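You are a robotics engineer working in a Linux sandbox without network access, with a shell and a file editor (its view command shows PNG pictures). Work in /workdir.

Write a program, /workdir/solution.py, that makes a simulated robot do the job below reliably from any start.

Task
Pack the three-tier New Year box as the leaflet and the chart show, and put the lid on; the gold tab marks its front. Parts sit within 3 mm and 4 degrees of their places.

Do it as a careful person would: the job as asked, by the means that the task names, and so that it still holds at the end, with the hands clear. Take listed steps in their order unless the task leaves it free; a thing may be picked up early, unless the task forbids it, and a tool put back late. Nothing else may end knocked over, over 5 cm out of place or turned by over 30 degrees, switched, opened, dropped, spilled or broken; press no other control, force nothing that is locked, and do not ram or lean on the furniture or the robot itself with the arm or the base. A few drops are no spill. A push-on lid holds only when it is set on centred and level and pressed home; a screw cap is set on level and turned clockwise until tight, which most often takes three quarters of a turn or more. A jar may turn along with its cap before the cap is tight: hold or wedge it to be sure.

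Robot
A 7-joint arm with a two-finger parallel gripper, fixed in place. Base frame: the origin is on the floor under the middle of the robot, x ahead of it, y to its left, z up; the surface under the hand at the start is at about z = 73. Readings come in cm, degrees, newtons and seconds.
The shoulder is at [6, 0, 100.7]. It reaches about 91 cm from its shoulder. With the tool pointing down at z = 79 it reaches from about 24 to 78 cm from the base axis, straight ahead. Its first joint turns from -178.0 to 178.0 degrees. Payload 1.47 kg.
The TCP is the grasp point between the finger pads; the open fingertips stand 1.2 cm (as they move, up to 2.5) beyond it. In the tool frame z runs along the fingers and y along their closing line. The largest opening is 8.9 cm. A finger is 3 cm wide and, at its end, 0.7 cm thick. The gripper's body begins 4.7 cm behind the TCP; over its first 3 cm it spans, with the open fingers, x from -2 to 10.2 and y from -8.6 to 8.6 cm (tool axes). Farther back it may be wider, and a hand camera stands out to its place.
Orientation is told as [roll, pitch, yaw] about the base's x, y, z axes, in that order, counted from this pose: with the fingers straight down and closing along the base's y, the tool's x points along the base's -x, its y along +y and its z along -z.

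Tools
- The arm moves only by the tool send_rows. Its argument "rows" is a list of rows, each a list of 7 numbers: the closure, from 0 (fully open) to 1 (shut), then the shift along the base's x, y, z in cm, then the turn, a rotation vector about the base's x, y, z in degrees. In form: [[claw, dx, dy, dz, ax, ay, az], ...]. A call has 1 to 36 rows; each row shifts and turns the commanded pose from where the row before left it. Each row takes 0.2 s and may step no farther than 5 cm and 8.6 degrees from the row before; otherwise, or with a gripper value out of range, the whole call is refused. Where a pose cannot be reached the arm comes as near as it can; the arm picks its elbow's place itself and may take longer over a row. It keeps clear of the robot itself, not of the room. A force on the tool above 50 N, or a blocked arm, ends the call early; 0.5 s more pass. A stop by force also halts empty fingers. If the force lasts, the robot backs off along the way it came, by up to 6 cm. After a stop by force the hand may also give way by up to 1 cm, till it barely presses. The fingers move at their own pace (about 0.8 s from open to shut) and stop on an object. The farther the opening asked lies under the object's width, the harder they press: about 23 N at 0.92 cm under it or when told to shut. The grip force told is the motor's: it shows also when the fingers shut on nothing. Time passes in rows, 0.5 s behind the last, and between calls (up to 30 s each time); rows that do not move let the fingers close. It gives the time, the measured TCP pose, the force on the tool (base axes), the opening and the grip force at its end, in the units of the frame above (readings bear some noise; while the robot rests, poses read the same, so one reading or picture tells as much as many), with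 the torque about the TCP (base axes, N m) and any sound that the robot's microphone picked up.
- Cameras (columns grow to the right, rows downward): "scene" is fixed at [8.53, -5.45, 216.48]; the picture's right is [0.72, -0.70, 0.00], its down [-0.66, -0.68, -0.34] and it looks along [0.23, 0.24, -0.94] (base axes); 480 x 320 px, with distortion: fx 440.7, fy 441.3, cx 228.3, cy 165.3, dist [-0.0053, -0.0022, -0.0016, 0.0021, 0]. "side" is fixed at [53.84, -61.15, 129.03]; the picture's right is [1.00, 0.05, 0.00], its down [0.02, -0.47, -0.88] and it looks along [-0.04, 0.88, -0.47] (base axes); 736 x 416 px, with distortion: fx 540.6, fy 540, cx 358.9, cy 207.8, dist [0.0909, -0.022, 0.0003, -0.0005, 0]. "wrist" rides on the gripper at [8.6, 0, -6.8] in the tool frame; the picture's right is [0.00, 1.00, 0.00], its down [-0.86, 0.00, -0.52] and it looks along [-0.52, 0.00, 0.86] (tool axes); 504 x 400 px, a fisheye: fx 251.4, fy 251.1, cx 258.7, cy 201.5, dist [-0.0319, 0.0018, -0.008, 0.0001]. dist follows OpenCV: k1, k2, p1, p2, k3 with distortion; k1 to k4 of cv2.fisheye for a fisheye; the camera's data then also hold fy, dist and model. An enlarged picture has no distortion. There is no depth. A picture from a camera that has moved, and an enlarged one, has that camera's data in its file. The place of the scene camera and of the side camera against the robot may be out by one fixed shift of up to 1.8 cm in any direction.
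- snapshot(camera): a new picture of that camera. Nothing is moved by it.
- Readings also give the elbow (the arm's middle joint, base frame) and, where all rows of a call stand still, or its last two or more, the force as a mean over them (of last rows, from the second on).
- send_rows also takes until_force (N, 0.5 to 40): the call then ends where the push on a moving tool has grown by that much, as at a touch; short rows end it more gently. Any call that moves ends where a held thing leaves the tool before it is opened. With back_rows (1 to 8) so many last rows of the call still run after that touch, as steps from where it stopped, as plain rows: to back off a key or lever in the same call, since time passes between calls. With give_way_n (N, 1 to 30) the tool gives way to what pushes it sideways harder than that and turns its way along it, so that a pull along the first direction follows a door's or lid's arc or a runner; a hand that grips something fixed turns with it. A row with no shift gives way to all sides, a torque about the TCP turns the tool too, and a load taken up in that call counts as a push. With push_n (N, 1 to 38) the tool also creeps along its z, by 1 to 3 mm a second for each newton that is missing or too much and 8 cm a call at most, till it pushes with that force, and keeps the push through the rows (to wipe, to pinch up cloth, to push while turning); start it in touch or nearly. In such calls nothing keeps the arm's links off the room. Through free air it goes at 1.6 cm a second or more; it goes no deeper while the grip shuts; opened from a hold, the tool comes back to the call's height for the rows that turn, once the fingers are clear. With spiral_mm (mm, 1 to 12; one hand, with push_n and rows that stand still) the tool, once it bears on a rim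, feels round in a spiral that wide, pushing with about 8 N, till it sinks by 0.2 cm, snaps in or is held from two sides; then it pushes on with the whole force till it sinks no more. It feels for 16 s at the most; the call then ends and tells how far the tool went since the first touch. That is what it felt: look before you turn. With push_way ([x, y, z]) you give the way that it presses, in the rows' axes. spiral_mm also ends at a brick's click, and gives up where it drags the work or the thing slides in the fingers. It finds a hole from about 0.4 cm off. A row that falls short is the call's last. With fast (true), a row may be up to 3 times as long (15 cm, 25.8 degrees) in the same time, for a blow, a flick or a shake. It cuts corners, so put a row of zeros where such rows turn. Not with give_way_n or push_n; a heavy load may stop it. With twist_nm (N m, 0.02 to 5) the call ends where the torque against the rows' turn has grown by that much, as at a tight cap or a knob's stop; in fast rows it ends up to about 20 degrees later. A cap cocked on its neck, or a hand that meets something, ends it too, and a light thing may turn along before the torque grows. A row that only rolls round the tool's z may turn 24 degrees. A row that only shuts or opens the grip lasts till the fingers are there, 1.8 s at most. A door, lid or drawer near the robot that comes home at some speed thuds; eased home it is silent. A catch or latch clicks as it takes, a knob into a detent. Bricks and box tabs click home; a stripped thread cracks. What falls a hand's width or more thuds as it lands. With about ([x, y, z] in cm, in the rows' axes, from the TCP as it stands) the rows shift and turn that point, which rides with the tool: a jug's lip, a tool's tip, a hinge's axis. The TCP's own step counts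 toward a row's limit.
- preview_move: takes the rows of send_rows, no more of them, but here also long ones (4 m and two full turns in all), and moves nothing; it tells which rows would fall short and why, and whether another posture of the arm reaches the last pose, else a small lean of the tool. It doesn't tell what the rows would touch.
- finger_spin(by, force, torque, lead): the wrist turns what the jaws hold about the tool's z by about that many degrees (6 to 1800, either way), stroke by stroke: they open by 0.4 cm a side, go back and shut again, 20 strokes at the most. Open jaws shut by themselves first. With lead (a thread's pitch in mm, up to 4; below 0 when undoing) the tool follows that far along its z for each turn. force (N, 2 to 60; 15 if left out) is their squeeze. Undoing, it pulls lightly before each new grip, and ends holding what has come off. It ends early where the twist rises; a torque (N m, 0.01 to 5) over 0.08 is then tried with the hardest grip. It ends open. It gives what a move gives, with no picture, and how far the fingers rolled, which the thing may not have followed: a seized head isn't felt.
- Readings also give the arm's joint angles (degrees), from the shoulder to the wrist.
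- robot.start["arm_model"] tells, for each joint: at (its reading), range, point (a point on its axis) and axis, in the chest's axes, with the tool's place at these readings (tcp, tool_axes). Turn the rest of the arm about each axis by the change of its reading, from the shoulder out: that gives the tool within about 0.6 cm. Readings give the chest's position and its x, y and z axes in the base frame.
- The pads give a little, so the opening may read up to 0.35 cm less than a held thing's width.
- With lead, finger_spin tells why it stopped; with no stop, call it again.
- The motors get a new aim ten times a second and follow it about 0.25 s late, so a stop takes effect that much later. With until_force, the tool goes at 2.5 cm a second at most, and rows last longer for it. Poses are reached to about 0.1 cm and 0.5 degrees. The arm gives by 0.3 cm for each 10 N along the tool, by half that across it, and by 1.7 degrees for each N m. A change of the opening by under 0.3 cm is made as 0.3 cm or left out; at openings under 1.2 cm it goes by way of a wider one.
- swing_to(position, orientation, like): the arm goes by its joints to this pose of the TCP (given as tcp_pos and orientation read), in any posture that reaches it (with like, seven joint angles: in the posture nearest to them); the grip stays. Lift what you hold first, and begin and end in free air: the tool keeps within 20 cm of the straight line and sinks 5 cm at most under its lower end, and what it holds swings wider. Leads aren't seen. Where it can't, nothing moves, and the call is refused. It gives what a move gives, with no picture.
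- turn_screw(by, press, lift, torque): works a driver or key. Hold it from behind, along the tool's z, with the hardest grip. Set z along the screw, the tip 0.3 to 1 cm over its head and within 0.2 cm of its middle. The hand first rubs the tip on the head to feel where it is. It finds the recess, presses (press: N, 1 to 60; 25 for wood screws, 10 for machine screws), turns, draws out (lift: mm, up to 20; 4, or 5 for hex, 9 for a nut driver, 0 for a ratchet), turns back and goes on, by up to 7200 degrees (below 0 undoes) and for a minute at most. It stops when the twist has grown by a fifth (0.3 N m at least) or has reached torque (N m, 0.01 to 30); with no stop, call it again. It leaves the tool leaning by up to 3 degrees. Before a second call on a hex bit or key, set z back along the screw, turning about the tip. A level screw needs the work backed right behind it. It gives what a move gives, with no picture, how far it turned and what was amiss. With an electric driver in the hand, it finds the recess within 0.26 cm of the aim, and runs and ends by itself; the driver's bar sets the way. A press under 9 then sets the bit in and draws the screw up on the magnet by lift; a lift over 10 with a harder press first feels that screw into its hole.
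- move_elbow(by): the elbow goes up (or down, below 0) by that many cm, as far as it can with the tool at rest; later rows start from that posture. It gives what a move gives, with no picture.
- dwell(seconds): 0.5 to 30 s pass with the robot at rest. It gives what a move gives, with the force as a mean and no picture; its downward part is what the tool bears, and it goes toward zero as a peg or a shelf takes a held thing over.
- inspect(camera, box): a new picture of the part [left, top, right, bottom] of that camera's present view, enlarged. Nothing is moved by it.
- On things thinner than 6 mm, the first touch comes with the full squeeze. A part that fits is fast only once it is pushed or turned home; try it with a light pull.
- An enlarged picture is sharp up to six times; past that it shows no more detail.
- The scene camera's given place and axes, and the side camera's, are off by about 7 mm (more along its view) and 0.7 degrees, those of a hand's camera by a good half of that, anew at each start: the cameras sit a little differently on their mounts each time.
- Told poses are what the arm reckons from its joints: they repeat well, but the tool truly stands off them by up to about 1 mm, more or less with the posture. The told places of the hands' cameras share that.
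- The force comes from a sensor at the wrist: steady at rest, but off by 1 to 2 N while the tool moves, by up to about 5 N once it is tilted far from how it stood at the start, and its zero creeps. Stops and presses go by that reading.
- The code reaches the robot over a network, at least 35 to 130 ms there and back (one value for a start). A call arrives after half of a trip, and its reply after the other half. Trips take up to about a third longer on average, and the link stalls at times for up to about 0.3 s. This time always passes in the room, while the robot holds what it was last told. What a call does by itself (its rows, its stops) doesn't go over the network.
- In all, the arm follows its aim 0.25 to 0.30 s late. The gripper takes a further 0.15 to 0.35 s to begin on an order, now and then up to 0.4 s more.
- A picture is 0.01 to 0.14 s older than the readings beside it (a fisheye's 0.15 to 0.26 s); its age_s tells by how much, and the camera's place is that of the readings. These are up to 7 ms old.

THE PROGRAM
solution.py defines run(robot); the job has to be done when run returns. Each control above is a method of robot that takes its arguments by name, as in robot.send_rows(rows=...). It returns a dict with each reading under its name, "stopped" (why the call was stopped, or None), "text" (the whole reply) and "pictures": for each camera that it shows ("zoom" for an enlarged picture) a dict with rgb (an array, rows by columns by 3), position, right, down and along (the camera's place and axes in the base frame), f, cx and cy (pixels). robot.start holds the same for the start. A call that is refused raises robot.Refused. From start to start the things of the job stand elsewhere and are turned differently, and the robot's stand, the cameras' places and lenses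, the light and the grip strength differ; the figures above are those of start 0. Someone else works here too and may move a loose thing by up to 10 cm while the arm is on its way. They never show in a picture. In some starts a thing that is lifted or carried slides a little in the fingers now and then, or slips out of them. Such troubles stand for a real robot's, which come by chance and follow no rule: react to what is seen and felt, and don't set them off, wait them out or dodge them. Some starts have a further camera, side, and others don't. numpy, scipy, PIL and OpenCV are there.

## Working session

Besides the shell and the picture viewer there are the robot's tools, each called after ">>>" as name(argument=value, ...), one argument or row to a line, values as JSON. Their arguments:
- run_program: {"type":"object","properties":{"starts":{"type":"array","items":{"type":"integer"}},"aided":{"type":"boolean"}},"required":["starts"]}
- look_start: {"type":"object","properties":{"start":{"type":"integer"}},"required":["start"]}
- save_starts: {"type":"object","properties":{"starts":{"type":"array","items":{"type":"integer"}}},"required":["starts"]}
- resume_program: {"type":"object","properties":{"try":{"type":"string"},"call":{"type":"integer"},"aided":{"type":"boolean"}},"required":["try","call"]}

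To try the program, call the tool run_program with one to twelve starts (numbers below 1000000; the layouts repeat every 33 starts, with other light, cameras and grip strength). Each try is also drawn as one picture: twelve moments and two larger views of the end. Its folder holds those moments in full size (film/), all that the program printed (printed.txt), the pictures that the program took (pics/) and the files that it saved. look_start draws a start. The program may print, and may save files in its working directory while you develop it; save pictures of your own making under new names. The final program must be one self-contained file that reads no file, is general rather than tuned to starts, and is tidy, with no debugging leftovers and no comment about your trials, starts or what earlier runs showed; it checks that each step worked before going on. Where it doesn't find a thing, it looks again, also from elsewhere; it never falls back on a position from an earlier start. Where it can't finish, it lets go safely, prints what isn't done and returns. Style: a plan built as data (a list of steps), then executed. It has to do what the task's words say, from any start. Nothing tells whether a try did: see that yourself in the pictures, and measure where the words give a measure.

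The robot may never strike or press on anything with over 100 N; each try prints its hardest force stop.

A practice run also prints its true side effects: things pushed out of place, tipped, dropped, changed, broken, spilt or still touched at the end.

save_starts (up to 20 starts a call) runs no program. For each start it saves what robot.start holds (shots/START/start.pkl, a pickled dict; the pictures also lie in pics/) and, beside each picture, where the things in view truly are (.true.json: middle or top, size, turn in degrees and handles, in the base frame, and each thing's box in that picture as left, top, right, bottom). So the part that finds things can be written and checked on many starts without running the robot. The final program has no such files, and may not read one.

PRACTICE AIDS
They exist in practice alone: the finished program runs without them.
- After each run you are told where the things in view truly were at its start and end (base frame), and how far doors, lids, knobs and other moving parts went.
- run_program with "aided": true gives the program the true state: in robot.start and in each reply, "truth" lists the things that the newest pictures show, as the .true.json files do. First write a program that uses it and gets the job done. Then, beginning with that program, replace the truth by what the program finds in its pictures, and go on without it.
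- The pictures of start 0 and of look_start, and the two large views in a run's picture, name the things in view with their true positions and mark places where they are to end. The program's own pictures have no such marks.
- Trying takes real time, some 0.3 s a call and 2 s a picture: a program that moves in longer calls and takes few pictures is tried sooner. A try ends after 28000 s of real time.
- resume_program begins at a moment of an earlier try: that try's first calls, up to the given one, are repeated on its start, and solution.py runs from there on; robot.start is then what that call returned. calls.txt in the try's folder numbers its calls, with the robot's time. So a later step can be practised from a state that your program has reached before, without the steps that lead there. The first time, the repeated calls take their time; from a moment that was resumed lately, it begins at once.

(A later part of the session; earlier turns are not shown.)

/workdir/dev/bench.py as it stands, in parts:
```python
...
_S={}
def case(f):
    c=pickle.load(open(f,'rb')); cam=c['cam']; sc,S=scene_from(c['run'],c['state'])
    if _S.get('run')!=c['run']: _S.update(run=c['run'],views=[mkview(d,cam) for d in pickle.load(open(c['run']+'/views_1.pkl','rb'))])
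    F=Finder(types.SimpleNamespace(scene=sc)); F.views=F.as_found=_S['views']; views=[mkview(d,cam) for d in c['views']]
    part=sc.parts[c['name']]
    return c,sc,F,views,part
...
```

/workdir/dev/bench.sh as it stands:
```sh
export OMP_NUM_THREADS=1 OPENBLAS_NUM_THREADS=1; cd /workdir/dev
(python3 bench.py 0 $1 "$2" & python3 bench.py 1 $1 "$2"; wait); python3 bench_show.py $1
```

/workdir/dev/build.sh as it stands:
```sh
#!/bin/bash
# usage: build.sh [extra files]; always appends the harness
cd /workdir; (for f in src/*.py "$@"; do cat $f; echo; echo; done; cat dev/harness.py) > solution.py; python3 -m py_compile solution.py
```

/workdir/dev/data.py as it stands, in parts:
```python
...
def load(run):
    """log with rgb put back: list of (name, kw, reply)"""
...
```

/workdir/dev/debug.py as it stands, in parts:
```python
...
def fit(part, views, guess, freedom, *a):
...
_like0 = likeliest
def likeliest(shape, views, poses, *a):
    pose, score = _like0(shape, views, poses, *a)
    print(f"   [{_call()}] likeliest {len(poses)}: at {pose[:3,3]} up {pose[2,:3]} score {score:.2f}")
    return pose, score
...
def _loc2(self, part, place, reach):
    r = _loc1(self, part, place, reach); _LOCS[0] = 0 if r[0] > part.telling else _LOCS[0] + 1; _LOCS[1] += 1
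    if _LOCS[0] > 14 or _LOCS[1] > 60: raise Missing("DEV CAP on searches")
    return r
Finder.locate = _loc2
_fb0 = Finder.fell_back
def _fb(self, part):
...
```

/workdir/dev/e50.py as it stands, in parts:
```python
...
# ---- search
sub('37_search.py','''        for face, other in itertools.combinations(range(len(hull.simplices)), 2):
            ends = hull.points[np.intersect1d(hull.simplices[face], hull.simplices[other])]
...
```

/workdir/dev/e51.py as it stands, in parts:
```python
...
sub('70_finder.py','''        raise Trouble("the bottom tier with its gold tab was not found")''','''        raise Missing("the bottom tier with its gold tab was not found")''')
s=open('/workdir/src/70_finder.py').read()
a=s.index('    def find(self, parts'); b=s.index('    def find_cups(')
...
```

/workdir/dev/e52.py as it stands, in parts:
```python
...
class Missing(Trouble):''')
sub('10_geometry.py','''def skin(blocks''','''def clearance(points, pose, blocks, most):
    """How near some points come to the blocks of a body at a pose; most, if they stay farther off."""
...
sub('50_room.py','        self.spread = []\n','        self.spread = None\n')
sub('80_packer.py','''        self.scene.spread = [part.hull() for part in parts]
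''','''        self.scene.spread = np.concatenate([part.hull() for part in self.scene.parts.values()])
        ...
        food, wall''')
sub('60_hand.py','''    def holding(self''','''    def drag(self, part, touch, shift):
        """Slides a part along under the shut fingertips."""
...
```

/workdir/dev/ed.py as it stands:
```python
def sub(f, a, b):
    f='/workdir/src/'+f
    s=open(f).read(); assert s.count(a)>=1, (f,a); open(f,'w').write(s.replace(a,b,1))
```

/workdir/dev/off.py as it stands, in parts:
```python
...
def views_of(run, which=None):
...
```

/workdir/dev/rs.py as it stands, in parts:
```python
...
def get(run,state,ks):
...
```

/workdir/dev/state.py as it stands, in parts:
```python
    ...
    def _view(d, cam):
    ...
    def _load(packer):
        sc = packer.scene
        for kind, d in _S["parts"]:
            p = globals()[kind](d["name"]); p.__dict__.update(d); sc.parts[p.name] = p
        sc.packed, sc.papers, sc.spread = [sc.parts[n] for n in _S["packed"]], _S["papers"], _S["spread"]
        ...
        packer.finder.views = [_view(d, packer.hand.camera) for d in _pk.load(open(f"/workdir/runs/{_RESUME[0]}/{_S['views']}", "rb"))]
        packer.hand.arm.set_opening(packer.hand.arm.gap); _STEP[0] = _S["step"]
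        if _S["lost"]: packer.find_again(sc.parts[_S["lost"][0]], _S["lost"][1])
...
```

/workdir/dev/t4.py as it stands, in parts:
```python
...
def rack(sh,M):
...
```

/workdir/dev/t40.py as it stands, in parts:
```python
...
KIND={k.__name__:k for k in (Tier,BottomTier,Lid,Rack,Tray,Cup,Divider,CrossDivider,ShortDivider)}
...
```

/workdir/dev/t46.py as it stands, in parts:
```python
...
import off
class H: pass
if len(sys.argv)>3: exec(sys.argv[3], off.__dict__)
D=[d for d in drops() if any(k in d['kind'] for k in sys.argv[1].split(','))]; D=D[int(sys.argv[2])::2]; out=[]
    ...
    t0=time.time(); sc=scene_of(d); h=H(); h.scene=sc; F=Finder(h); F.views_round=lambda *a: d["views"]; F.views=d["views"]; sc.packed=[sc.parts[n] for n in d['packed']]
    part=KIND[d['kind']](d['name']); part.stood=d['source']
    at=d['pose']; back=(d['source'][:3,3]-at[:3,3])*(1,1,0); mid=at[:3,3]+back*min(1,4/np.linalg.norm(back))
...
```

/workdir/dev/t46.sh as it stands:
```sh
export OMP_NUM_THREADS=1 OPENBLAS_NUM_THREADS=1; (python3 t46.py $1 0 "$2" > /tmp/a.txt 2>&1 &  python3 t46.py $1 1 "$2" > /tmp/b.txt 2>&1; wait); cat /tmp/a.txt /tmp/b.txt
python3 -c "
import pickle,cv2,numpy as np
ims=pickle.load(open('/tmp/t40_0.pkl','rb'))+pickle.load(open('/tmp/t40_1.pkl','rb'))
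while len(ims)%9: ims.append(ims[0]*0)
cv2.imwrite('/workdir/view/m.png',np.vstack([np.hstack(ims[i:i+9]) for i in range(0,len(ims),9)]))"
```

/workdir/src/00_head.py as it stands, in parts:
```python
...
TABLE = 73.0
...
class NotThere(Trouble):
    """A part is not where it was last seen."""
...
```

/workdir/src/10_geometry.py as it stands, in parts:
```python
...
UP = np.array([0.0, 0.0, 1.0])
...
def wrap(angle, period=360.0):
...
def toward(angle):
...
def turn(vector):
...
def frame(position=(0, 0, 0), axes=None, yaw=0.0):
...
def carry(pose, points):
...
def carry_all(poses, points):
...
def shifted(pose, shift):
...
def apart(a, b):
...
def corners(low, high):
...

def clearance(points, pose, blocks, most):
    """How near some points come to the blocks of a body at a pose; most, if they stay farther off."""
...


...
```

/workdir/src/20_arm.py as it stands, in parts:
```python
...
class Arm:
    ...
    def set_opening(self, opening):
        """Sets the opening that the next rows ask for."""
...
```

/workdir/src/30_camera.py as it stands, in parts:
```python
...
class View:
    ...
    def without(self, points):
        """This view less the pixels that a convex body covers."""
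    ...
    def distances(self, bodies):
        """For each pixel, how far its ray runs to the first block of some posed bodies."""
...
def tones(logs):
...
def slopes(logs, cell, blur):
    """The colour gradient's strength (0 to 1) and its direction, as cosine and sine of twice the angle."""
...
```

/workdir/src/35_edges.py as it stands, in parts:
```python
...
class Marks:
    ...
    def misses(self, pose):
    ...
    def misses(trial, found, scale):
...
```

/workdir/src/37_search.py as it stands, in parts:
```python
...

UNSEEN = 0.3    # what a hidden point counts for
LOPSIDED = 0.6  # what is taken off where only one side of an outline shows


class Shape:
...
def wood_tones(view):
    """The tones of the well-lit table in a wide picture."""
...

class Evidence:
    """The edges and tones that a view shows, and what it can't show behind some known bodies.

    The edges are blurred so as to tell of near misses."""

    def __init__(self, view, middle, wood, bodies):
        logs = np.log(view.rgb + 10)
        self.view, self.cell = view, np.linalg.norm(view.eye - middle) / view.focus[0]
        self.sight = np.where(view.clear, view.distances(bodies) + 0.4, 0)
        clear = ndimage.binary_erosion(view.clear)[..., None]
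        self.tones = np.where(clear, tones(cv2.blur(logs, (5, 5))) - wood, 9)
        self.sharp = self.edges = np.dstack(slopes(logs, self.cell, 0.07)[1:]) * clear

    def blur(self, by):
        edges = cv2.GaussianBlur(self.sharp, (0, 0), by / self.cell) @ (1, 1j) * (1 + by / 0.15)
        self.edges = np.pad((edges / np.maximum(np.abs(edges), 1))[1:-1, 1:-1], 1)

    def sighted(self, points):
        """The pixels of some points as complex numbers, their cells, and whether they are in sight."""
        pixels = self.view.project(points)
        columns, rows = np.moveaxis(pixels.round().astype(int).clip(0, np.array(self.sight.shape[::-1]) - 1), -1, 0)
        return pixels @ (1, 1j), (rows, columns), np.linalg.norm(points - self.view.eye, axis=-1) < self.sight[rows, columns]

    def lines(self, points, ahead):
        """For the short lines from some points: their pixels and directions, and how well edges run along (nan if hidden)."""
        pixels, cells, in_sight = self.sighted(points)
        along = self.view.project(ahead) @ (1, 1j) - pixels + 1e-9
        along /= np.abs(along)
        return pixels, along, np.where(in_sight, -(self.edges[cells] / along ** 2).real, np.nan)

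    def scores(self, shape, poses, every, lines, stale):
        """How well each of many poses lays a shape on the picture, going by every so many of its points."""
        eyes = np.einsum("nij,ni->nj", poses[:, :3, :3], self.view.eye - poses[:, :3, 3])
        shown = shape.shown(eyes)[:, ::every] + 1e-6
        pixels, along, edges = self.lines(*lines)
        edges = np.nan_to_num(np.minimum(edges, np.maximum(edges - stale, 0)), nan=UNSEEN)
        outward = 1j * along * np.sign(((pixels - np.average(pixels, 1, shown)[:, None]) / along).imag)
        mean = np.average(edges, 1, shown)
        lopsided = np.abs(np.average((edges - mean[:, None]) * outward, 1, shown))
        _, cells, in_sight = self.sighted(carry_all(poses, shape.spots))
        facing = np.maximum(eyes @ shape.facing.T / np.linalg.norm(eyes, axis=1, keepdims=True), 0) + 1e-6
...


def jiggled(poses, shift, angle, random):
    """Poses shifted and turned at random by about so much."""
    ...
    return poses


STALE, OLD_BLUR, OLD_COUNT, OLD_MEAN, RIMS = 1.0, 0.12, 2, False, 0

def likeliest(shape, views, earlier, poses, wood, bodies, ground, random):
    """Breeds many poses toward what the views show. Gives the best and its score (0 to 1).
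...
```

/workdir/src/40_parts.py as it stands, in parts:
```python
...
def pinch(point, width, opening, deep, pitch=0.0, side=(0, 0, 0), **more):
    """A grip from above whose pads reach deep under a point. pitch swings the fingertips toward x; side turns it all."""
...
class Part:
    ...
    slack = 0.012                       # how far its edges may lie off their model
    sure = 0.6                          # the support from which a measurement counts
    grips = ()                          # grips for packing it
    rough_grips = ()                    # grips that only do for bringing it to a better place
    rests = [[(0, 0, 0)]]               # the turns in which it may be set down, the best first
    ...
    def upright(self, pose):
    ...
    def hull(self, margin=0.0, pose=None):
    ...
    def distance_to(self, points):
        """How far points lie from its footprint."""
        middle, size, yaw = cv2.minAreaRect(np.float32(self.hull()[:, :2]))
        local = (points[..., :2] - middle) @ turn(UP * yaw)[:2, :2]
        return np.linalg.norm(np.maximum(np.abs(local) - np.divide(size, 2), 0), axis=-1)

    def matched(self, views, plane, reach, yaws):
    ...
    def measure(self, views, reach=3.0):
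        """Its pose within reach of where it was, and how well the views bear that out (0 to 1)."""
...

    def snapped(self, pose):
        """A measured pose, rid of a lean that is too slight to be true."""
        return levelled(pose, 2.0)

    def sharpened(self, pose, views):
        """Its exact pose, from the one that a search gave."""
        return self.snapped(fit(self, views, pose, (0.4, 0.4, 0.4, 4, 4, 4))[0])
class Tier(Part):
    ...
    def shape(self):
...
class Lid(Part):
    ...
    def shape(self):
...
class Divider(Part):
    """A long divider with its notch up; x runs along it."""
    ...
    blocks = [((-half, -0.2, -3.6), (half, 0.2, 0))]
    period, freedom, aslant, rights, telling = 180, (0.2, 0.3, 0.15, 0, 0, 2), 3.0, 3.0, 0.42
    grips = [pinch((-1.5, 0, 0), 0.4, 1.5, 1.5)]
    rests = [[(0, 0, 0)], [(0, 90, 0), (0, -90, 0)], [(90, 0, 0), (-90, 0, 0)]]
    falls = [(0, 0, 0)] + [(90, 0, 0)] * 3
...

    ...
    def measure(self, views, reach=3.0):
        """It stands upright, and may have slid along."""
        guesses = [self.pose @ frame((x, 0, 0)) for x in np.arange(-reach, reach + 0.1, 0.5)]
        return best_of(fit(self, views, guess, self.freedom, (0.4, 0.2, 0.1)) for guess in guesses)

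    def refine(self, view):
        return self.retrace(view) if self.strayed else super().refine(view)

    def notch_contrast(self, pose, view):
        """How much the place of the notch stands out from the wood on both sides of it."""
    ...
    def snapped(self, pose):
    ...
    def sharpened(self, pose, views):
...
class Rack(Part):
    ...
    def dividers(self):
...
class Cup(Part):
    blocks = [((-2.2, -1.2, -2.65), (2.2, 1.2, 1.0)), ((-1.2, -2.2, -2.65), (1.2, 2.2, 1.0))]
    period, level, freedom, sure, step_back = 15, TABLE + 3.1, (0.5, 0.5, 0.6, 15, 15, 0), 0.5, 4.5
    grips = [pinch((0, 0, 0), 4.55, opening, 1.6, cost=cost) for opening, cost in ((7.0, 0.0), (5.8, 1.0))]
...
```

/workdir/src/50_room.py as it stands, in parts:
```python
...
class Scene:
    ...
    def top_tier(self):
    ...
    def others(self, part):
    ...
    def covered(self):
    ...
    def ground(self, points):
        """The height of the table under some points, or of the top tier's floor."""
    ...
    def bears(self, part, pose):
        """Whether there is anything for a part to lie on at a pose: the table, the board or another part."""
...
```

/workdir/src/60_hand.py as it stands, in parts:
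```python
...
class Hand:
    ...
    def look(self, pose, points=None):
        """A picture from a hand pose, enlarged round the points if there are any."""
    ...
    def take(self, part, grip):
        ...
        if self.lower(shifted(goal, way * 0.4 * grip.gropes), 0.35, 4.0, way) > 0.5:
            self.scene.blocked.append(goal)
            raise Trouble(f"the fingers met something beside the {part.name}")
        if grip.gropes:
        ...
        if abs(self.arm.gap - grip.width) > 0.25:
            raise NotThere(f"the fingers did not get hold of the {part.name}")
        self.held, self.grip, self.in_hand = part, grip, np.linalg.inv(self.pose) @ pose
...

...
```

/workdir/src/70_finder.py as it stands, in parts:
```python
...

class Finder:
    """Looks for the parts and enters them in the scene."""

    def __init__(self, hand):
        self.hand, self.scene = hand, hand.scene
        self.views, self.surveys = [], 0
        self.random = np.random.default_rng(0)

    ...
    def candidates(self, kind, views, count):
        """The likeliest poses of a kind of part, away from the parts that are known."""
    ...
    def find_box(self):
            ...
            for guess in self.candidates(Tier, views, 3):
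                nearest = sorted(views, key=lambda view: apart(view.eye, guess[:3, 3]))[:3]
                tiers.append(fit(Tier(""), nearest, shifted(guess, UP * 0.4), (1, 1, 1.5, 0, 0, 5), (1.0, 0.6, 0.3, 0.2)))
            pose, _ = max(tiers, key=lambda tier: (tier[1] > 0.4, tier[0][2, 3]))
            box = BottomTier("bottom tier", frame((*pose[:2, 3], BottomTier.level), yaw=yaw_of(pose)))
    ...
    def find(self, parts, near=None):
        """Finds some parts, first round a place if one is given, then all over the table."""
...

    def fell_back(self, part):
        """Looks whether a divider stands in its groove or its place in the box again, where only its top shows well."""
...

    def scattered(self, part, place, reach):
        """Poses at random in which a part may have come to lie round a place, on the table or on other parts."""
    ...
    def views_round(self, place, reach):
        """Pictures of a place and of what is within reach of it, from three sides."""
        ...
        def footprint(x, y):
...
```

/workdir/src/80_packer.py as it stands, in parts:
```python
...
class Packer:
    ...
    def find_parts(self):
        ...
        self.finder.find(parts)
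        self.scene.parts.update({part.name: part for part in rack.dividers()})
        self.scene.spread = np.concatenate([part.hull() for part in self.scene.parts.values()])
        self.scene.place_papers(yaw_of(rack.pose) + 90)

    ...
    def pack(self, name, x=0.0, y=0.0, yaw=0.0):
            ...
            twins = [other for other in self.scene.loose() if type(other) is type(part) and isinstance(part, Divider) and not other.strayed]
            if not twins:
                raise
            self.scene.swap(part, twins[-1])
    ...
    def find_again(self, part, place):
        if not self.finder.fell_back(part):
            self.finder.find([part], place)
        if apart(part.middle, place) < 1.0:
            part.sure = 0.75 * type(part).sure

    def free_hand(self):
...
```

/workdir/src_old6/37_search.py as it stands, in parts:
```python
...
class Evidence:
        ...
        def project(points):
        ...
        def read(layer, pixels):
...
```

View /workdir/view/m.png

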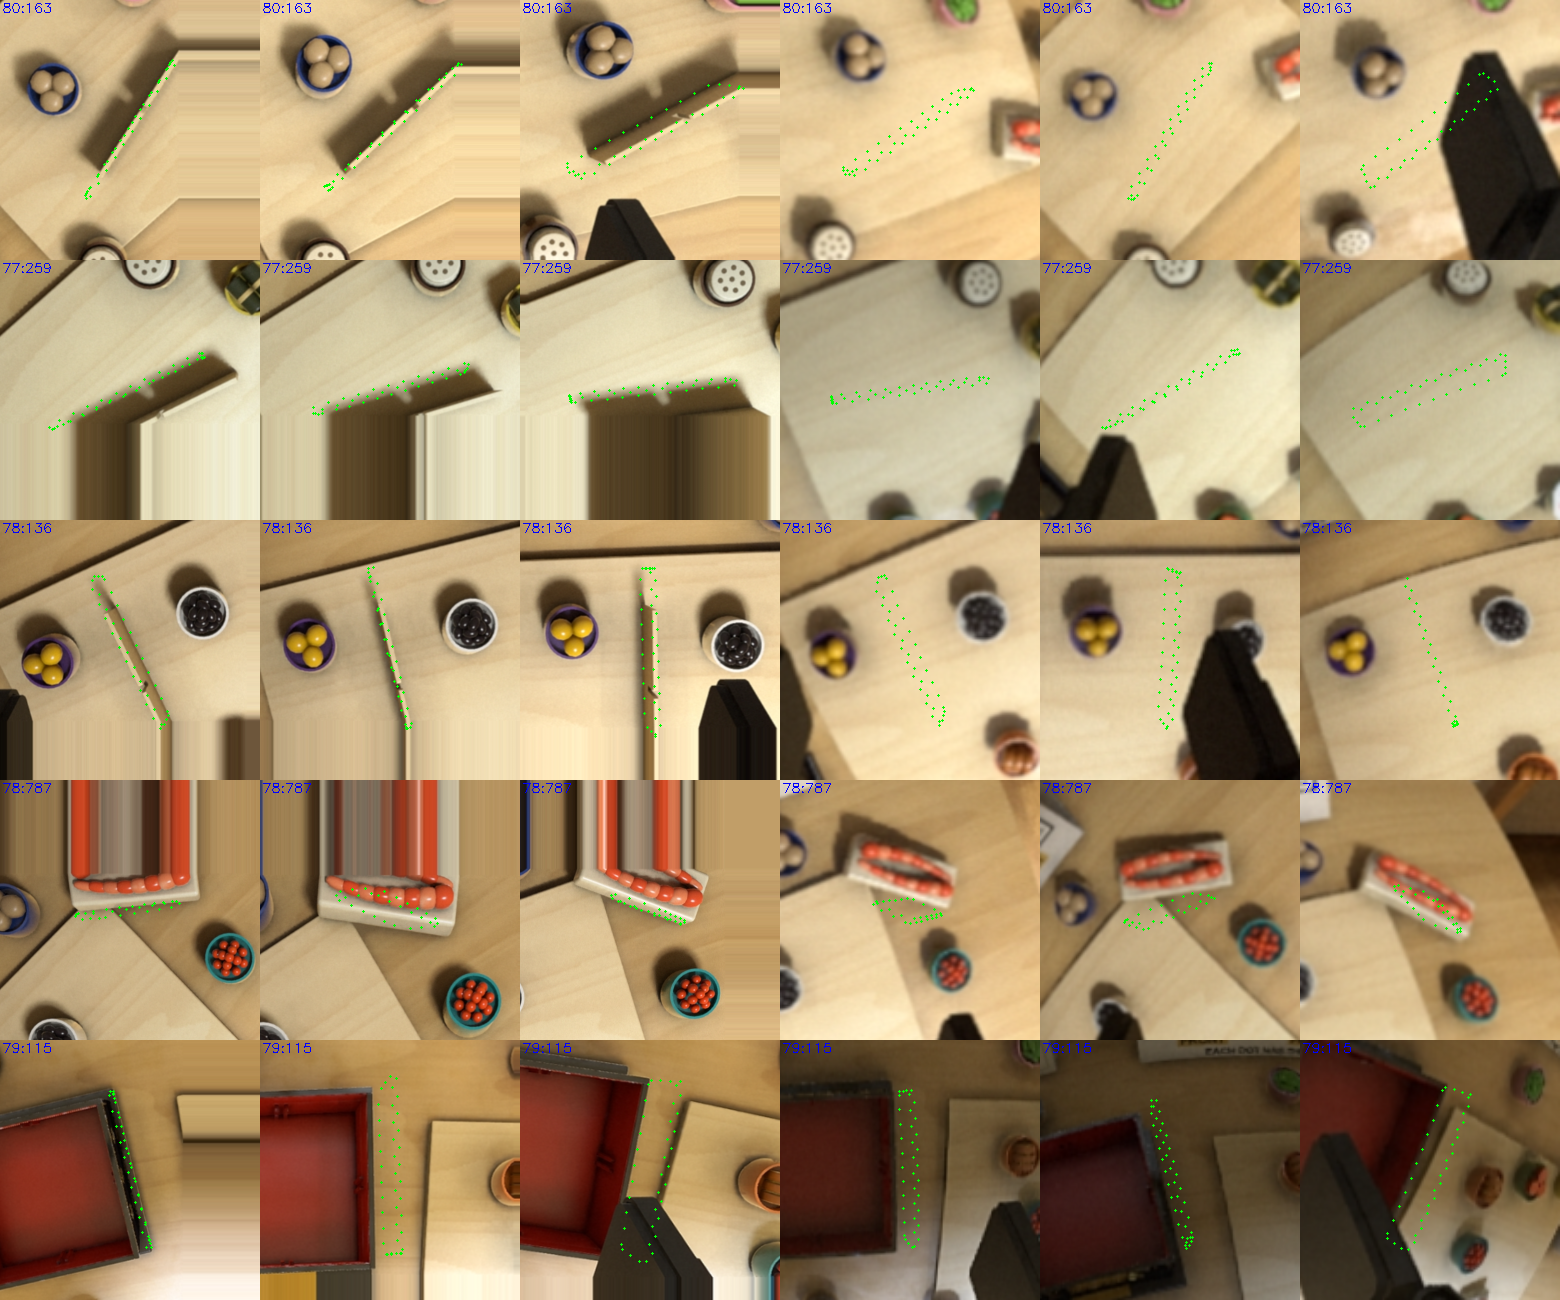

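```bash
cd /workdir/dev && PYTHONPATH=. python3 - <<'EOF'
from ed import sub
sub('37_search.py','''        self.sight = np.where(view.clear, view.distances(bodies) + 0.4, 0)
        clear = ndimage.binary_erosion(view.clear)[..., None]
        self.tones = np.where(clear, tones(cv2.blur(logs, (5, 5))) - wood, 9)
        self.sharp = self.edges = np.dstack(slopes(logs, self.cell, 0.07)[1:]) * clear
''','''        distances = view.distances(bodies)
        self.sight = np.where(view.clear, distances + 0.4, 0)
        clear = ndimage.binary_erosion(view.clear)[..., None]
        self.tones = np.where(clear, tones(cv2.blur(logs, (5, 5))) - wood, 9)
        creases = np.abs(ndimage.laplace(1 / distances)) > 0.005 / view.focus[0]
        unexplained = ndimage.distance_transform_edt(~creases) * self.cell > RIMS if RIMS and bodies else ~creases | True
        self.sharp = self.edges = np.dstack(slopes(logs, self.cell, 0.07)[1:]) * clear * unexplained[..., None]
''')
sub('37_search.py','1.0, 0.12, 2, False, 0','1.3, 0.12, 3, True, 0.2')
EOF
python3 - <<'EOF'
import re
s=open('/workdir/dev/bench.py').read()
s=s.replace("""open(c['run']+'/views_1.pkl','rb'))])
""","""open(c['run']+'/views_1.pkl','rb'))]); _S['found']=blank(_S['views'],sc)
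""").replace("F.views=F.as_found=_S['views'];","F.views=_S['views']; F.as_found=_S['found'];").replace("_S={}\n","""_S={}
def blank(views,sc):
    for d in sc.parts['rack'].dividers(): views=[v.without(d.hull(0.2)) for v in views]
    return views
""")
open('/workdir/dev/bench.py','w').write(s)
s=open('/workdir/dev/t46.py').read()
s=s.replace("""    part=KIND[d['kind']](d['name']); part.stood""","""    if OLD.get('run')!=d['run']:
        run='/workdir/runs/018_start'+d['run']; L=load(run); V,_=views_of(run,set([k for k,e in enumerate(L) if e[0]=='snapshot'][:13])); V[0].camera.error=d['views'][0].camera.error; W=V
        for x in sc.parts['rack'].dividers(): W=[v.without(x.hull(0.2)) for v in W]
        OLD.update(run=d['run'],V=V,W=W)
    F.views=OLD['V']; F.as_found=OLD['W'] if 'Div' in d['kind'] else []
    part=KIND[d['kind']](d['name']); part.stood""").replace("class H: pass","class H: pass\nOLD={}")
open('/workdir/dev/t46.py','w').write(s)
EOF
sed -i 's/3.0, 3.0, 0.42/3.0, 3.0, 0.3/' ../src/40_parts.py; timeout 570 bash bench.sh s3 ""
```

```text
== s3 time 14
true  79:109 0.16 79:103 0.19 82:131 0.25 82:143 0.26 77:185 0.31 77:143 0.34 80:139 0.34 78:631 0.35 77:402 0.37 77:396 0.38 78:606 0.39 82:098 0.39 78:124 0.40 78:100 0.42 78:130 0.42 77:575 0.50 80:102 0.52 77:124 0.54 77:118 0.57 77:359 0.64 78:271 0.65 77:549 0.66 78:453 0.69
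false 80:163 0.38 77:259 0.36 77:611 0.32 77:167 0.32 78:136 0.32 78:643 0.27 80:201 0.27 77:205 0.26 78:655 0.25 78:769 0.23 82:149 0.17 80:169 0.17 77:173 0.17 77:191 0.15 79:121 0.15 78:793 0.12
```

```bash
cd /workdir/dev && PYTHONPATH=. python3 - <<'EOF'
from ed import sub
sub('37_search.py','''np.minimum(edges, np.maximum(edges - stale, 0))''','''edges - (1 - KEEP) * np.clip(edges, 0, stale)''')
sub('37_search.py','''* clear * unexplained[..., None]''','''* clear * np.where(unexplained, 1, KEEP2)[..., None]''')
sub('37_search.py','STALE, OLD_BLUR','KEEP, KEEP2 = 0.3, 0.5\nSTALE, OLD_BLUR')
EOF
timeout 570 bash bench.sh s4 ""
```

```text
== s4 time 14
true  79:109 0.19 79:103 0.20 82:143 0.31 82:131 0.31 77:143 0.34 80:139 0.35 78:631 0.37 77:402 0.38 78:130 0.38 77:396 0.39 78:124 0.40 78:606 0.43 78:100 0.45 77:575 0.51 82:098 0.56 77:124 0.57 80:102 0.57 77:118 0.59 78:271 0.68 77:549 0.68 78:453 0.70 77:359 0.76
false 80:163 0.38 77:259 0.35 77:611 0.33 77:167 0.32 78:136 0.32 79:133 0.30 78:643 0.29 80:201 0.27 77:205 0.25 78:769 0.25 78:655 0.24 77:191 0.20 82:149 0.20 80:169 0.19 77:173 0.18 77:265 0.18 79:115 0.17 78:787 0.17 79:121 0.16 82:137* 0.15 78:793 0.13
```

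```bash
cd /workdir/dev && (bash t46.sh Divider "KEEP=0; RIMS=0" > /tmp/va.txt; bash t46.sh Divider "KEEP=0" > /tmp/vb.txt) ; paste <(cut -d' ' -f1,2,5,7 /tmp/va.txt) <(cut -d' ' -f5,7- /tmp/vb.txt | sed 's/array//; s/  */ /g')
```

```text
Still running in the background as job /tmp/bash_jobs.1000/73a1623b3e85 (pid 11008).
```

```bash
cat /tmp/bash_jobs.1000/73a1623b3e85/stdout /tmp/bash_jobs.1000/73a1623b3e85/stderr | cut -c1-150
```

```text
35 101 0.33 0.0	0.32 0.0 [15.7 61. 76.4] tilt 87 (([0.2, 0. , 0.2]), 93) 
37 83 0.38 0.0	0.33 0.0 [51.1 22.7 73.3] tilt 90 (([0. , 0. , 0.1]), 90) 
41 107 0.61 0.0	0.57 0.0 [34.6 41.9 77.9] tilt 101 (([-0.1, -0. , 0.1]), 78) 
41 456 0.36 0.0	0.36 0.0 [30.8 43.5 74.8] tilt 0 (([-0.1, -0.1, 0. ]), 0) 
47 87 0.70 0.0	0.67 0.0 [46.6 28.9 73.3] tilt 90 (([-0. , -0.1, 0.1]), 90) 
50 270 0.53 0.0	0.45 0.0 [61. 4.5 84.7] tilt 22 (([0.2, 0. , 0.1]), 158) in box
53 112 0.51 0.0	0.49 0.0 [54.3 9.1 76.6] tilt 109 (([-0., 0., -0.]), 65) 
53 441 0.51 0.0	0.51 0.23 [45.1 17. 73.6] tilt 90 (([ 0., 0., -0.]), 90) 
55 101 0.29 0.0	0.24 0.0 [32.6 41.6 74. ] tilt 106 (([ 0. , -0. , 0.1]), 69) 
55 717 0.28 0.29	0.26 0.0 [39.2 32.4 85. ] tilt 4 (([-0.9, -1. , 0.2]), 176) in box
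35 278 0.72 0.23	0.69 0.0 [37.5 54.6 77.7] tilt 90 (([0.1, 0.1, 0.2]), 90) 
37 97 0.75 0.29	0.71 0.27 [46.1 29.7 77.7] tilt 81 (([-0. , 0. , 0.1]), 99) 
41 280 0.64 0.26	0.61 0.26 [34.7 42.9 77.6] tilt 100 (([-0. , -0.1, 0.1]), 79) 
43 448 0.32 0.0	0.32 0.0 [22.4 53.8 74.3] tilt 90 (([0.1, 0.1, 0.2]), 90) 
50 256 0.49 0.0	0.48 0.0 [52.3 46.4 75.8] tilt 0 (([0.1, 0.2, 0.2]), 0) 
50 952 0.51 0.0	0.49 0.0 [47.8 28.1 74.4] tilt 0 (([ 0. , 0.2, -0.4]), 180) 
53 257 0.46 0.42	0.45 0.4 [46.8 17.7 73.3] tilt 90 (([-0. , 0.1, 0.1]), 90) 
53 455 0.46 0.33	0.46 0.32 [32.9 28.4 75.7] tilt 0 (([0. , 0.1, 0.1]), 180) 
55 701 0.36 0.0	0.34 0.0 [10.3 55.8 76.7] tilt 0 (([0. , 0.1, 0.1]), 0) 
55 1859 0.28 0.23	0.28 0.0 [10.4 55.7 76.8] tilt 0 (([ 0.1, -0. , 0.2]), 0) 
```

```bash
cd /workdir && grep -h "retrace" runs/030*/printed.txt runs/02[1-9]*/printed.txt | grep Divider | sed 's/.*retrace//; s/Divider//; s/ divider//; s/yaw [-0-9.]* //; s/  */ /g' | cut -c1-110 | awk '{print}' | head -50
```

```text
 first lower: at [11.08 62.3 78.47] tilt 8.7 d [ 0.02 -0.11 -0.08] sup 0.80
 Cross first crossing: at [33.02 44.49 79.1 ] tilt 90.0 d [-0.09 0.02 -0.02] sup 0.98
 Cross first crossing: at [42.65 33.72 82.4 ] tilt 89.9 d [-0.05 0.13 0.04] sup 0.95
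 Cross first crossing: at [56.42 22.27 75.86] tilt 30.0 d [ 0. -0.07 -0.01] sup 0.46
 Cross first crossing: at [56.88 21.51 77.65] tilt 0.0 d [0.04 0.02 0.04] sup 1.00
 second lower: at [21.57 60.19 73.29] tilt 90.0 d [0.06 0.07 0.04] sup 0.98
 second lower: at [62.59 17.93 74. ] tilt 78.1 d [ 0.02 -0.22 0.08] sup 0.85
 second lower: at [62.78 18.04 74.01] tilt 78.7 d [ 0.02 -0.2 0.06] sup 0.88
 second lower: at [63.04 18.16 73.96] tilt 79.2 d [ 0.03 -0.22 0.09] sup 0.89
 second lower: at [63.27 18.3 73.94] tilt 79.8 d [ 0.02 -0.15 0.02] sup 0.89
 first lower: at [46.38 36.52 80.56] tilt 28.3 d [0.02 0.03 0.05] sup 1.00
 first lower: at [ 53.28 -14.32 77.65] tilt 0.0 d [-0.03 -0.03 -0.03] sup 1.00
 second lower: at [41.07 28.88 73.2 ] tilt 90.0 d [-0.06 0.11 0.04] sup 0.98
 second lower: at [33.56 6.68 87.57] tilt 89.8 d [-0.01 0.03 0.01] sup 0.95
 second lower: at [ 53.27 -14.25 77.51] tilt 0.0 d [-0.01 -0.03 -0.01] sup 0.88
 third lower: at [46.29 30.04 73.25] tilt 90.0 d [-0.1 0.02 -0.02] sup 0.98
 third lower: at [34.1 10.35 92.77] tilt 89.5 d [0.11 0.1 0.05] sup 0.88
 third lower: at [ 53.2 -14.3 77.58] tilt 0.0 d [-0.13 -0.01 0.01] sup 1.00
 Short short: at [37.49 25.98 77.12] tilt 0.0 d [-0.05 0.05 -0.04] sup 0.83
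 first lower: at [51.53 61.96 77.09] tilt 17.6 d [-0.01 -0.06 -0.02] sup 0.78
 first lower: at [51.57 61.55 77.67] tilt 20.1 d [-0.01 -0.05 0.03] sup 0.73
 first lower: at [52.2 63.08 73.47] tilt 18.5 d [-0.07 0.11 0.11] sup 0.57
 first lower: at [52.16 12.06 77.99] tilt 85.7 d [ 0.04 -0.01 0.04] sup 0.98
 first lower: at [44.89 -2.3 82.45] tilt 90.0 d [-0.1 0.06 0.07] sup 0.82
 first lower: at [40.9 47.77 79.93] tilt 79.5 d [-0.06 -0.1 0.02] sup 0.87
 first lower: at [45.66 32.56 82.54] tilt 90.0 d [-0.05 -0.02 -0.02] sup 0.42
 first lower: at [52.16 30.63 76.65] tilt 0.0 d [ 0.04 -0.04 0.04] sup 1.00
 first lower: at [48.97 39.69 77.52] tilt 0.0 d [-0.06 -0.16 -0. ] sup 1.00
 Cross first crossing: at [40.06 38.7 77.65] tilt 0.0 d [-0.07 0.01 -0.05] sup 1.00
 second lower: at [48. 20.59 79.97] tilt 33.1 d [0.02 0.03 0.08] sup 1.00
 second lower: at [ 42.71 -31.81 77.68] tilt 0.0 d [ 0.04 -0.02 0.01] sup 0.98
 Cross second crossing: at [41.71 19. 73.22] tilt 90.0 d [-0.05 0.11 -0.05] sup 0.95
 Cross second crossing: at [ 46.82 -34.24 74.23] tilt 90.0 d [-0.17 0.04 0.03] sup 0.98
 Cross second crossing: at [ 42.83 -20.16 81.29] tilt 90.0 d [-0. -0.22 0.01] sup 0.35
 Cross second crossing: at [ 38.95 -13.4 74.17] tilt 90.0 d [ 0.07 -0.08 0. ] sup 1.00
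 Cross second crossing: at [ 45.29 -35.2 81.35] tilt 90.0 d [-0. -0.02 0. ] sup 0.32
 Cross second crossing: at [ 53.38 -38.42 74.27] tilt 90.0 d [-0.07 0.09 -0.04] sup 1.00
 Cross second crossing: at [ 48.47 -34.34 81.39] tilt 90.0 d [ 0.06 0.06 -0.03] sup 0.79
 Cross second crossing: at [ 52.94 -34.4 77.61] tilt 0.0 d [ 0.14 0. -0. ] sup 0.98
 third lower: at [48. 3.21 88.6 ] tilt 89.5 d [-0.08 0.05 0. ] sup 1.00
 third lower: at [43.83 2.89 92.83] tilt 89.6 d [-0.02 0.13 0.03] sup 0.37
 third lower: at [46.3 3.02 89.38] tilt 89.7 d [-0.01 0.01 -0.04] sup 0.98
 third lower: at [43.84 3.01 92.87] tilt 89.6 d [ 0. 0.1 -0. ] sup 0.29
 third lower: at [48.16 3.3 88.86] tilt 88.9 d [-0.12 0.1 0.01] sup 0.96
 third lower: at [43.9 2.98 93.03] tilt 89.5 d [ 0.09 -0.01 -0.02] sup 0.69
 third lower: at [ 52.79 -34.57 78.45] tilt 0.0 d [ 0.12 -0.01 0.02] sup 0.98
 third lower: at [48.03 3.2 88.62] tilt 90.0 d [ 0.1 -0.06 0. ] sup 1.00
 third lower: at [41.93 -1.02 74.85] tilt 72.9 d [ 0.02 0.01 -0.1 ] sup 0.35
 Short short: at [40.38 22.86 76.57] tilt 0.0 d [0. 0.02 0.04] sup 0.87
```

```bash
cd /workdir/dev && cat ed.py && python3 - <<'EOF'
s=open('/workdir/src/37_search.py').read()
a=s.index('class Evidence:'); b=s.index('def jiggled')
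s=s[:a]+'''class Evidence:
    """The edges and tones that a view shows, and what it can't show behind some known bodies.

    The edges are blurred so as to tell of near misses."""

    def __init__(self, view, middle, wood, bodies):
        logs = np.log(view.rgb + 10)
        self.view, self.cell = view, np.linalg.norm(view.eye - middle) / view.focus[0]
        self.sight = np.where(view.clear, view.distances(bodies) + 0.4, 0)
        clear = ndimage.binary_erosion(view.clear)[..., None]
        self.tones = np.where(clear, tones(cv2.blur(logs, (5, 5))) - wood, 9)
        self.sharp = self.edges = np.dstack(slopes(logs, self.cell, 0.07)[1:]) * clear

    def blur(self, by):
        edges = cv2.GaussianBlur(self.sharp, (0, 0), by / self.cell) @ (1, 1j) * (1 + by / 0.15)
        self.edges = np.pad((edges / np.maximum(np.abs(edges), 1))[1:-1, 1:-1], 1)

    def sighted(self, points):
        """The pixels of some points as complex numbers, their cells, and whether they are in sight."""
        pixels = self.view.project(points)
        columns, rows = np.moveaxis(pixels.round().astype(int).clip(0, np.array(self.sight.shape[::-1]) - 1), -1, 0)
        return pixels @ (1, 1j), (rows, columns), np.linalg.norm(points - self.view.eye, axis=-1) < self.sight[rows, columns]

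    def along(self, starts, ends):
        """The pixels and directions of some short strokes, and how well edges run along them (nan where hidden)."""
        pixels, cells, in_sight = self.sighted(starts)
        ways = self.view.project(ends) @ (1, 1j) - pixels + 1e-9
        ways /= np.abs(ways)
        return pixels, ways, np.where(in_sight, -(self.edges[cells] / ways ** 2).real, np.nan)

    def scores(self, shape, poses, every, strokes, stale):
        """How well each of many poses lays a shape on the picture, going by strokes at every so many of its points.

        stale tells how much of the edge at each stroke was there before."""
        eyes = np.einsum("nij,ni->nj", poses[:, :3, :3], self.view.eye - poses[:, :3, 3])
        shown = shape.shown(eyes)[:, ::every] + 1e-6
        pixels, ways, edges = self.along(*strokes)
        edges = np.nan_to_num(edges - np.clip(edges, 0, stale), nan=UNSEEN)
        outward = 1j * ways * np.sign(((pixels - np.average(pixels, 1, shown)[:, None]) / ways).imag)
        mean = np.average(edges, 1, shown)
        lopsided = np.abs(np.average((edges - mean[:, None]) * outward, 1, shown))
        _, cells, in_sight = self.sighted(carry_all(poses, shape.spots))
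        facing = np.maximum(eyes @ shape.facing.T / np.linalg.norm(eyes, axis=1, keepdims=True), 0) + 1e-6
        like = np.where(in_sight, np.exp(-(((self.tones[cells] - shape.tones) / shape.spread) ** 2).sum(-1)), UNSEEN)
        return (mean - LOPSIDED * lopsided) * (0.1 + 0.9 * np.average(like, 1, facing))


'''+s[b:]
a=s.index('KEEP, KEEP2')
s=s[:a]+'''def likeliest(shape, poses, evidence, earlier, ground, random):
    """Breeds many poses toward the evidence. Gives the best and its score (0 to 1).

    Edges that the earlier evidence has too don't count; ground gives the heights under which no point can lie."""
    size = np.linalg.norm(np.ptp(shape.points, axis=0)) / 2

    def rated(poses, every):
        if len(poses) > 5000:
            return np.concatenate([rated(chunk, every) for chunk in np.array_split(poses, 1 + len(poses) // 3000)])
        strokes = [carry_all(poses, points[::every]) for points in (shape.points, shape.points + 0.05 * shape.along)]
        sunk = (ground(strokes[0]) - strokes[0][..., 2]).max(1)
        stale = sum(1.3 / len(earlier) * np.fmax(one.along(*strokes)[2], 0) for one in earlier)
        return np.mean([one.scores(shape, poses, every, strokes, stale) for one in evidence], axis=0) - 0.5 * np.maximum(sunk - 0.25, 0)

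    for keep, blur, every in ((5000, 0.4, 7), (2000, 0.35, 3), (800, 0.25, 2), (300, 0.18, 2), (100, 0.12, 1), (30, 0.06, 1)):
        for one in evidence + earlier:
            one.blur(blur if one in evidence else max(blur, 0.12))
        scores = rated(poses, every)
        order = np.argsort(-scores)[:keep]
        poses, scores = poses[order], scores[order]
        for boldness in (3, 1, 1, 0.5) * 5:
            trials = jiggled(poses, 0.6 * blur, 60 * boldness * blur / size, random)
            new = rated(trials, every)
            poses, scores = np.where((new > scores)[:, None, None], trials, poses), np.maximum(new, scores)
    return poses[scores.argmax()], scores.max()
'''
s=s.replace('''LOPSIDED = 0.6  # what is taken off where only one side of an outline shows
''','''LOPSIDED = 0.6  # what is taken off where only one side of an outline shows
DOUBTLESS = 0.39  # the score from which a search need not go on
''').replace("UNSEEN = 0.3    #","UNSEEN = 0.3      #").replace("LOPSIDED = 0.6  #","LOPSIDED = 0.6    #")
open('/workdir/src/37_search.py','w').write(s)

s=open('/workdir/src/70_finder.py').read()
a=s.index('    def fell_back'); b=s.index('    def scattered')
s=s[:a]+'''    def remember(self, dividers):
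        """Keeps the survey, less the dividers. They look like the table and the board, so only new edges tell of one."""
        self.as_found = self.views
        for divider in dividers:
            self.as_found = [view.without(divider.hull(0.2)) for view in self.as_found]

    def still_stands(self, part):
        """Looks whether a divider stands upright where it last did. There only its top may show well."""
        if not isinstance(part, Divider) or not part.upright(part.stood):
            return False
        part.pose, views = part.stood, self.views_round(part.stood[:3, 3], part.half + 3)
        pose, support = part.measure(views)
        part.pose = part.right_way_round(pose, views) if part.strayed else pose
        return support > Divider.sure

    def find_near(self, part, place):
        if not self.still_stands(part):
            self.find([part], place)

    def confirm(self, part):
        """Measures a part that has just been set down or dragged. One that stands on end shows too little from above."""
        if np.ptp(part.hull()[:, 2]) < 7:
            self.find_near(part, part.middle)

    def likely_places(self, part, views, near, attempt):
        """Where, and how far round, to search for a part that was not found standing upright."""
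        if near is not None:
            yield near, 12
        if part.perches:
            yield from ((pose[:3, 3], 3) for pose in self.candidates(type(part), views, 3 + attempt))
        if near is not None:
            yield from ((near + toward(angle + 20 * attempt) * (12 + 3 * attempt), 10) for angle in range(0, 360, 60))

    def search(self, part, places):
        """Searches round some places for a part in any attitude, until a match leaves no doubt, and takes the best.

        A match counts for less where the fingers have failed, and for more where the part was left."""
        best = part.telling
        for place, reach in places:
            score, pose = self.locate(part, place, reach)
            body = part.hull(pose=pose)
            score *= 0.8 ** sum(distance_to(body, hand[:3, 3]) < 2 for hand in self.scene.blocked)
            if part.stood is not None and apart(body.mean(0), part.hull(pose=part.stood).mean(0)) < 1:
                score *= 1.25
            if score > best:
                best, part.pose, part.strayed = score, pose, True
            if best > DOUBTLESS:
                break

    def locate(self, part, place, reach):
        """The score and pose of a part's best match round a place; if it is any good, from a closer look."""
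        size = np.linalg.norm(np.ptp(part.hull(pose=frame()), axis=0)) / 2
        seeds = [] if part.stood is None else jiggled(np.array([part.stood] * 2000), 0.3, 3, self.random)
        for _ in range(2):
            views = self.views_round(place, min(reach, 7) + size)
            poses = np.array([*self.scattered(part, place, reach), *seeds])
            pose, score = likeliest(part.shape(), poses, *self.evidence(part, place, views), self.scene.ground, self.random)
            if score < 0.75 * part.telling or not self.scene.bears(part, pose):
                return 0.0, pose
            place, reach, seeds = part.hull(pose=pose).mean(0), size / 2, jiggled(np.array([pose] * 2000), 0.2, 2, self.random)
        return score, part.sharpened(pose, views)

    def evidence(self, part, place, views):
        """What some views of a place may show of a part, and what the first survey showed there."""
        for other in self.scene.others(part):
            if other.falls == part.falls and other.rough_grips and other not in self.scene.covered():
                views = [view.without(other.hull(0.1 - 0.4 * other.perches)) for view in views]
        bodies = [(other.pose, other.blocks) for other in self.scene.others(part) if other.distance_to(place) < 25]
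        wood = wood_tones(nearest(self.views, place)[0])
        earlier = nearest(self.as_found, place) if isinstance(part, Divider) else []
        return [Evidence(view, place, wood, bodies) for view in views], [Evidence(view, place, wood, []) for view in earlier]

'''+s[b:]
s=s.replace('''class Finder:
''','''def nearest(views, place):
    return sorted(views, key=lambda view: apart(view.eye, place))[:3]


class Finder:
''').replace('''                nearest = sorted(views, key=lambda view: apart(view.eye, guess[:3, 3]))[:3]
                tiers.append(fit(Tier(""), nearest, shifted(guess, UP * 0.4), (1, 1, 1.5, 0, 0, 5), (1.0, 0.6, 0.3, 0.2)))
''','''                tiers.append(fit(Tier(""), nearest(views, guess[:3, 3]), shifted(guess, UP * 0.4),
                                 (1, 1, 1.5, 0, 0, 5), (1.0, 0.6, 0.3, 0.2)))
''').replace("self.views, self.surveys = [], 0","self.views, self.as_found, self.surveys = [], [], 0")
open('/workdir/src/70_finder.py','w').write(s)
EOF
PYTHONPATH=. python3 - <<'EOF'
from ed import sub
sub('10_geometry.py','''def clearance(''','''def distance_to(body, points):
    """How far points lie from the footprint of a body, which is given by its corners."""
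    middle, size, yaw = cv2.minAreaRect(np.float32(body[:, :2]))
    local = (points[..., :2] - middle) @ turn(UP * yaw)[:2, :2]
    return np.linalg.norm(np.maximum(np.abs(local) - np.divide(size, 2), 0), axis=-1)


def clearance(''')
sub('40_parts.py','''        """How far points lie from its footprint."""
        middle, size, yaw = cv2.minAreaRect(np.float32(self.hull()[:, :2]))
        local = (points[..., :2] - middle) @ turn(UP * yaw)[:2, :2]
        return np.linalg.norm(np.maximum(np.abs(local) - np.divide(size, 2), 0), axis=-1)
''','''        return distance_to(self.hull(), points)
''')
sub('40_parts.py','3.0, 3.0, 0.3','3.0, 3.0, 0.26')
sub('40_parts.py','''    sure = 0.6                          # the support from which a measurement counts
''','''    sure = 0.6                          # the support from which a measurement counts
    fairly_sure = 0.45                  # the same, once a search has found it where it was thought to be
''')
sub('40_parts.py','''    grips = [pinch((-1.5, 0, 0), 0.4, 1.5, 1.5)]
''','''    fairly_sure = 0.33
    grips = [pinch((-1.5, 0, 0), 0.4, 1.5, 1.5)]
''')
sub('40_parts.py','period, level, freedom, sure, step_back = 15, TABLE + 3.1, (0.5, 0.5, 0.6, 15, 15, 0), 0.5, 4.5','period, level, freedom, step_back = 15, TABLE + 3.1, (0.5, 0.5, 0.6, 15, 15, 0), 4.5\n    sure, fairly_sure = 0.5, 0.38')
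sub('40_parts.py','''    def snapped(self, pose):
        roll = wrap(math.degrees(math.atan2(pose[2, 1], pose[2, 2])), 90)
        if abs(roll) < 6 and abs(pose[2, 0]) < 0.2:
''','''    def snapped(self, pose):
        """Flat on the pale board it seems to lean, because its shadow passes for its edge."""
        roll = wrap(math.degrees(math.atan2(pose[2, 1], pose[2, 2])), 90)
        on_board = abs(pose[2, 0]) < 0.1 and 1.05 < carry(pose, -1.8 * UP)[2] - TABLE < 1.75 and abs(pose[2, 1]) > 0.9
        if abs(roll) < (18 if on_board else 6) and abs(pose[2, 0]) < 0.2:
''')
sub('40_parts.py','''for guess in guesses)
        return max((pose @ flip''','''for guess in guesses)
        return self.right_way_round(pose, views)

    def right_way_round(self, pose, views):
        """The one of the poses with the same outline that has the notch where the views show it."""
        return max((pose @ flip''')
sub('80_packer.py','''        if not self.finder.fell_back(part):
            self.finder.find([part], place)
        if apart(part.middle, place) < 1.0:
            part.sure = 0.75 * type(part).sure
''','''        self.finder.find_near(part, place)
        part.sure = part.fairly_sure if apart(part.middle, place) < 1.0 else type(part).sure
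''')
sub('80_packer.py','''        self.scene.parts.update({part.name: part for part in rack.dividers()})
''','''        self.scene.parts.update({part.name: part for part in rack.dividers()})
        self.finder.remember(rack.dividers())
''')
sub('80_packer.py','''            if not twins:
''','''            if not twins or self.scene.top_tier.distance_to(part.hull()).min() == 0:
''')
sub('60_hand.py','''            raise NotThere(f"the fingers did not get hold''','''            self.scene.blocked.append(goal)
            raise NotThere(f"the fingers did not get hold''')
EOF
grep -n "nearest" ../src/*.py | grep -v '"""' | cut -c1-140
sed -i 's/Finder.fell_back/Finder.still_stands/g; s/def likeliest(shape, views, poses, \*a)/def likeliest(shape, poses, *a)/; s/_like0(shape, views, poses, \*a)/_like0(shape, poses, *a)/' debug.py
python3 - <<'EOF'
s=open('/workdir/dev/state.py').read()
s=s.replace("""        packer.hand.arm.set_opening(""","""        _v = packer.finder.views; packer.finder.views = [_view(d, packer.hand.camera) for d in _pk.load(open(sorted(__import__("glob").glob(f"/workdir/runs/{_RESUME[0]}/views_*.pkl"))[0], "rb"))]
        packer.finder.remember(sc.parts["rack"].dividers()); packer.finder.views = _v
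        packer.hand.arm.set_opening(""")
open('/workdir/dev/state.py','w').write(s)
EOF
```

```text
def sub(f, a, b):
    f='/workdir/src/'+f
    s=open(f).read(); assert s.count(a)>=1, (f,a); open(f,'w').write(s.replace(a,b,1))
../src/30_camera.py:82:        rays, nearest = self.rays(), np.full(self.clear.shape, np.inf)
../src/30_camera.py:87:                nearest[covered] = np.minimum(nearest[covered], ends.min(0).max(-1))
../src/30_camera.py:88:        return nearest
../src/30_camera.py:148:        nearest = tuple(ndimage.distance_transform_edt(unseen, return_distances=False, return_indices=True))
../src/30_camera.py:149:        return (total / np.maximum(weights, 1e-12)[..., None]).astype(np.float32)[nearest]
../src/35_edges.py:69:    change = 2 * ndimage.gaussian_filter1d(colours, 1.8, axis=1, order=1, mode="nearest")
../src/70_finder.py:4:def nearest(views, place):
../src/70_finder.py:50:                tiers.append(fit(Tier(""), nearest(views, guess[:3, 3]), shifted(guess, UP * 0.4),
../src/70_finder.py:160:        wood = wood_tones(nearest(self.views, place)[0])
../src/70_finder.py:161:        earlier = nearest(self.as_found, place) if isinstance(part, Divider) else []
```

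```bash
cd /workdir/dev && sed -i 's/nearest(/nearest_views(/g' ../src/70_finder.py && PYTHONPATH=. python3 - <<'EOF'
from ed import sub
sub('70_finder.py','''            body = part.hull(pose=pose)
            score *= 0.8 ** sum(distance_to(body, hand[:3, 3]) < 2 for hand in self.scene.blocked)
            if part.stood is not None and apart(body.mean(0), part.hull(pose=part.stood).mean(0)) < 1:
                score *= 1.25
''','''            score *= 0.8 ** sum(distance_to(part.hull(pose=pose), hand[:3, 3]) < 2 for hand in self.scene.blocked)
''')
sub('70_finder.py','where the fingers have failed, and for more where the part was left.','where the fingers have failed.')
EOF
cat > cfg.py <<'EOF'
_RATE, _FIRST, _SEED, _GO_ON = {"Divider": 0.6}, 0.35, 1, False
_SKIP = ["taro", "carrot", "lotus", "kelp", "tray", "lid", "bean", "chestnut", "roe", "fish", "egg"]
EOF
sed -i 's/_LOCS\[0\] > 14 or _LOCS\[1\] > 60/_LOCS[0] > 9 or _LOCS[1] > 30/' debug.py
cd /workdir && dev/build.sh dev/debug.py dev/cfg.py dev/inject.py dev/state.py
```

```text
(no output)
```

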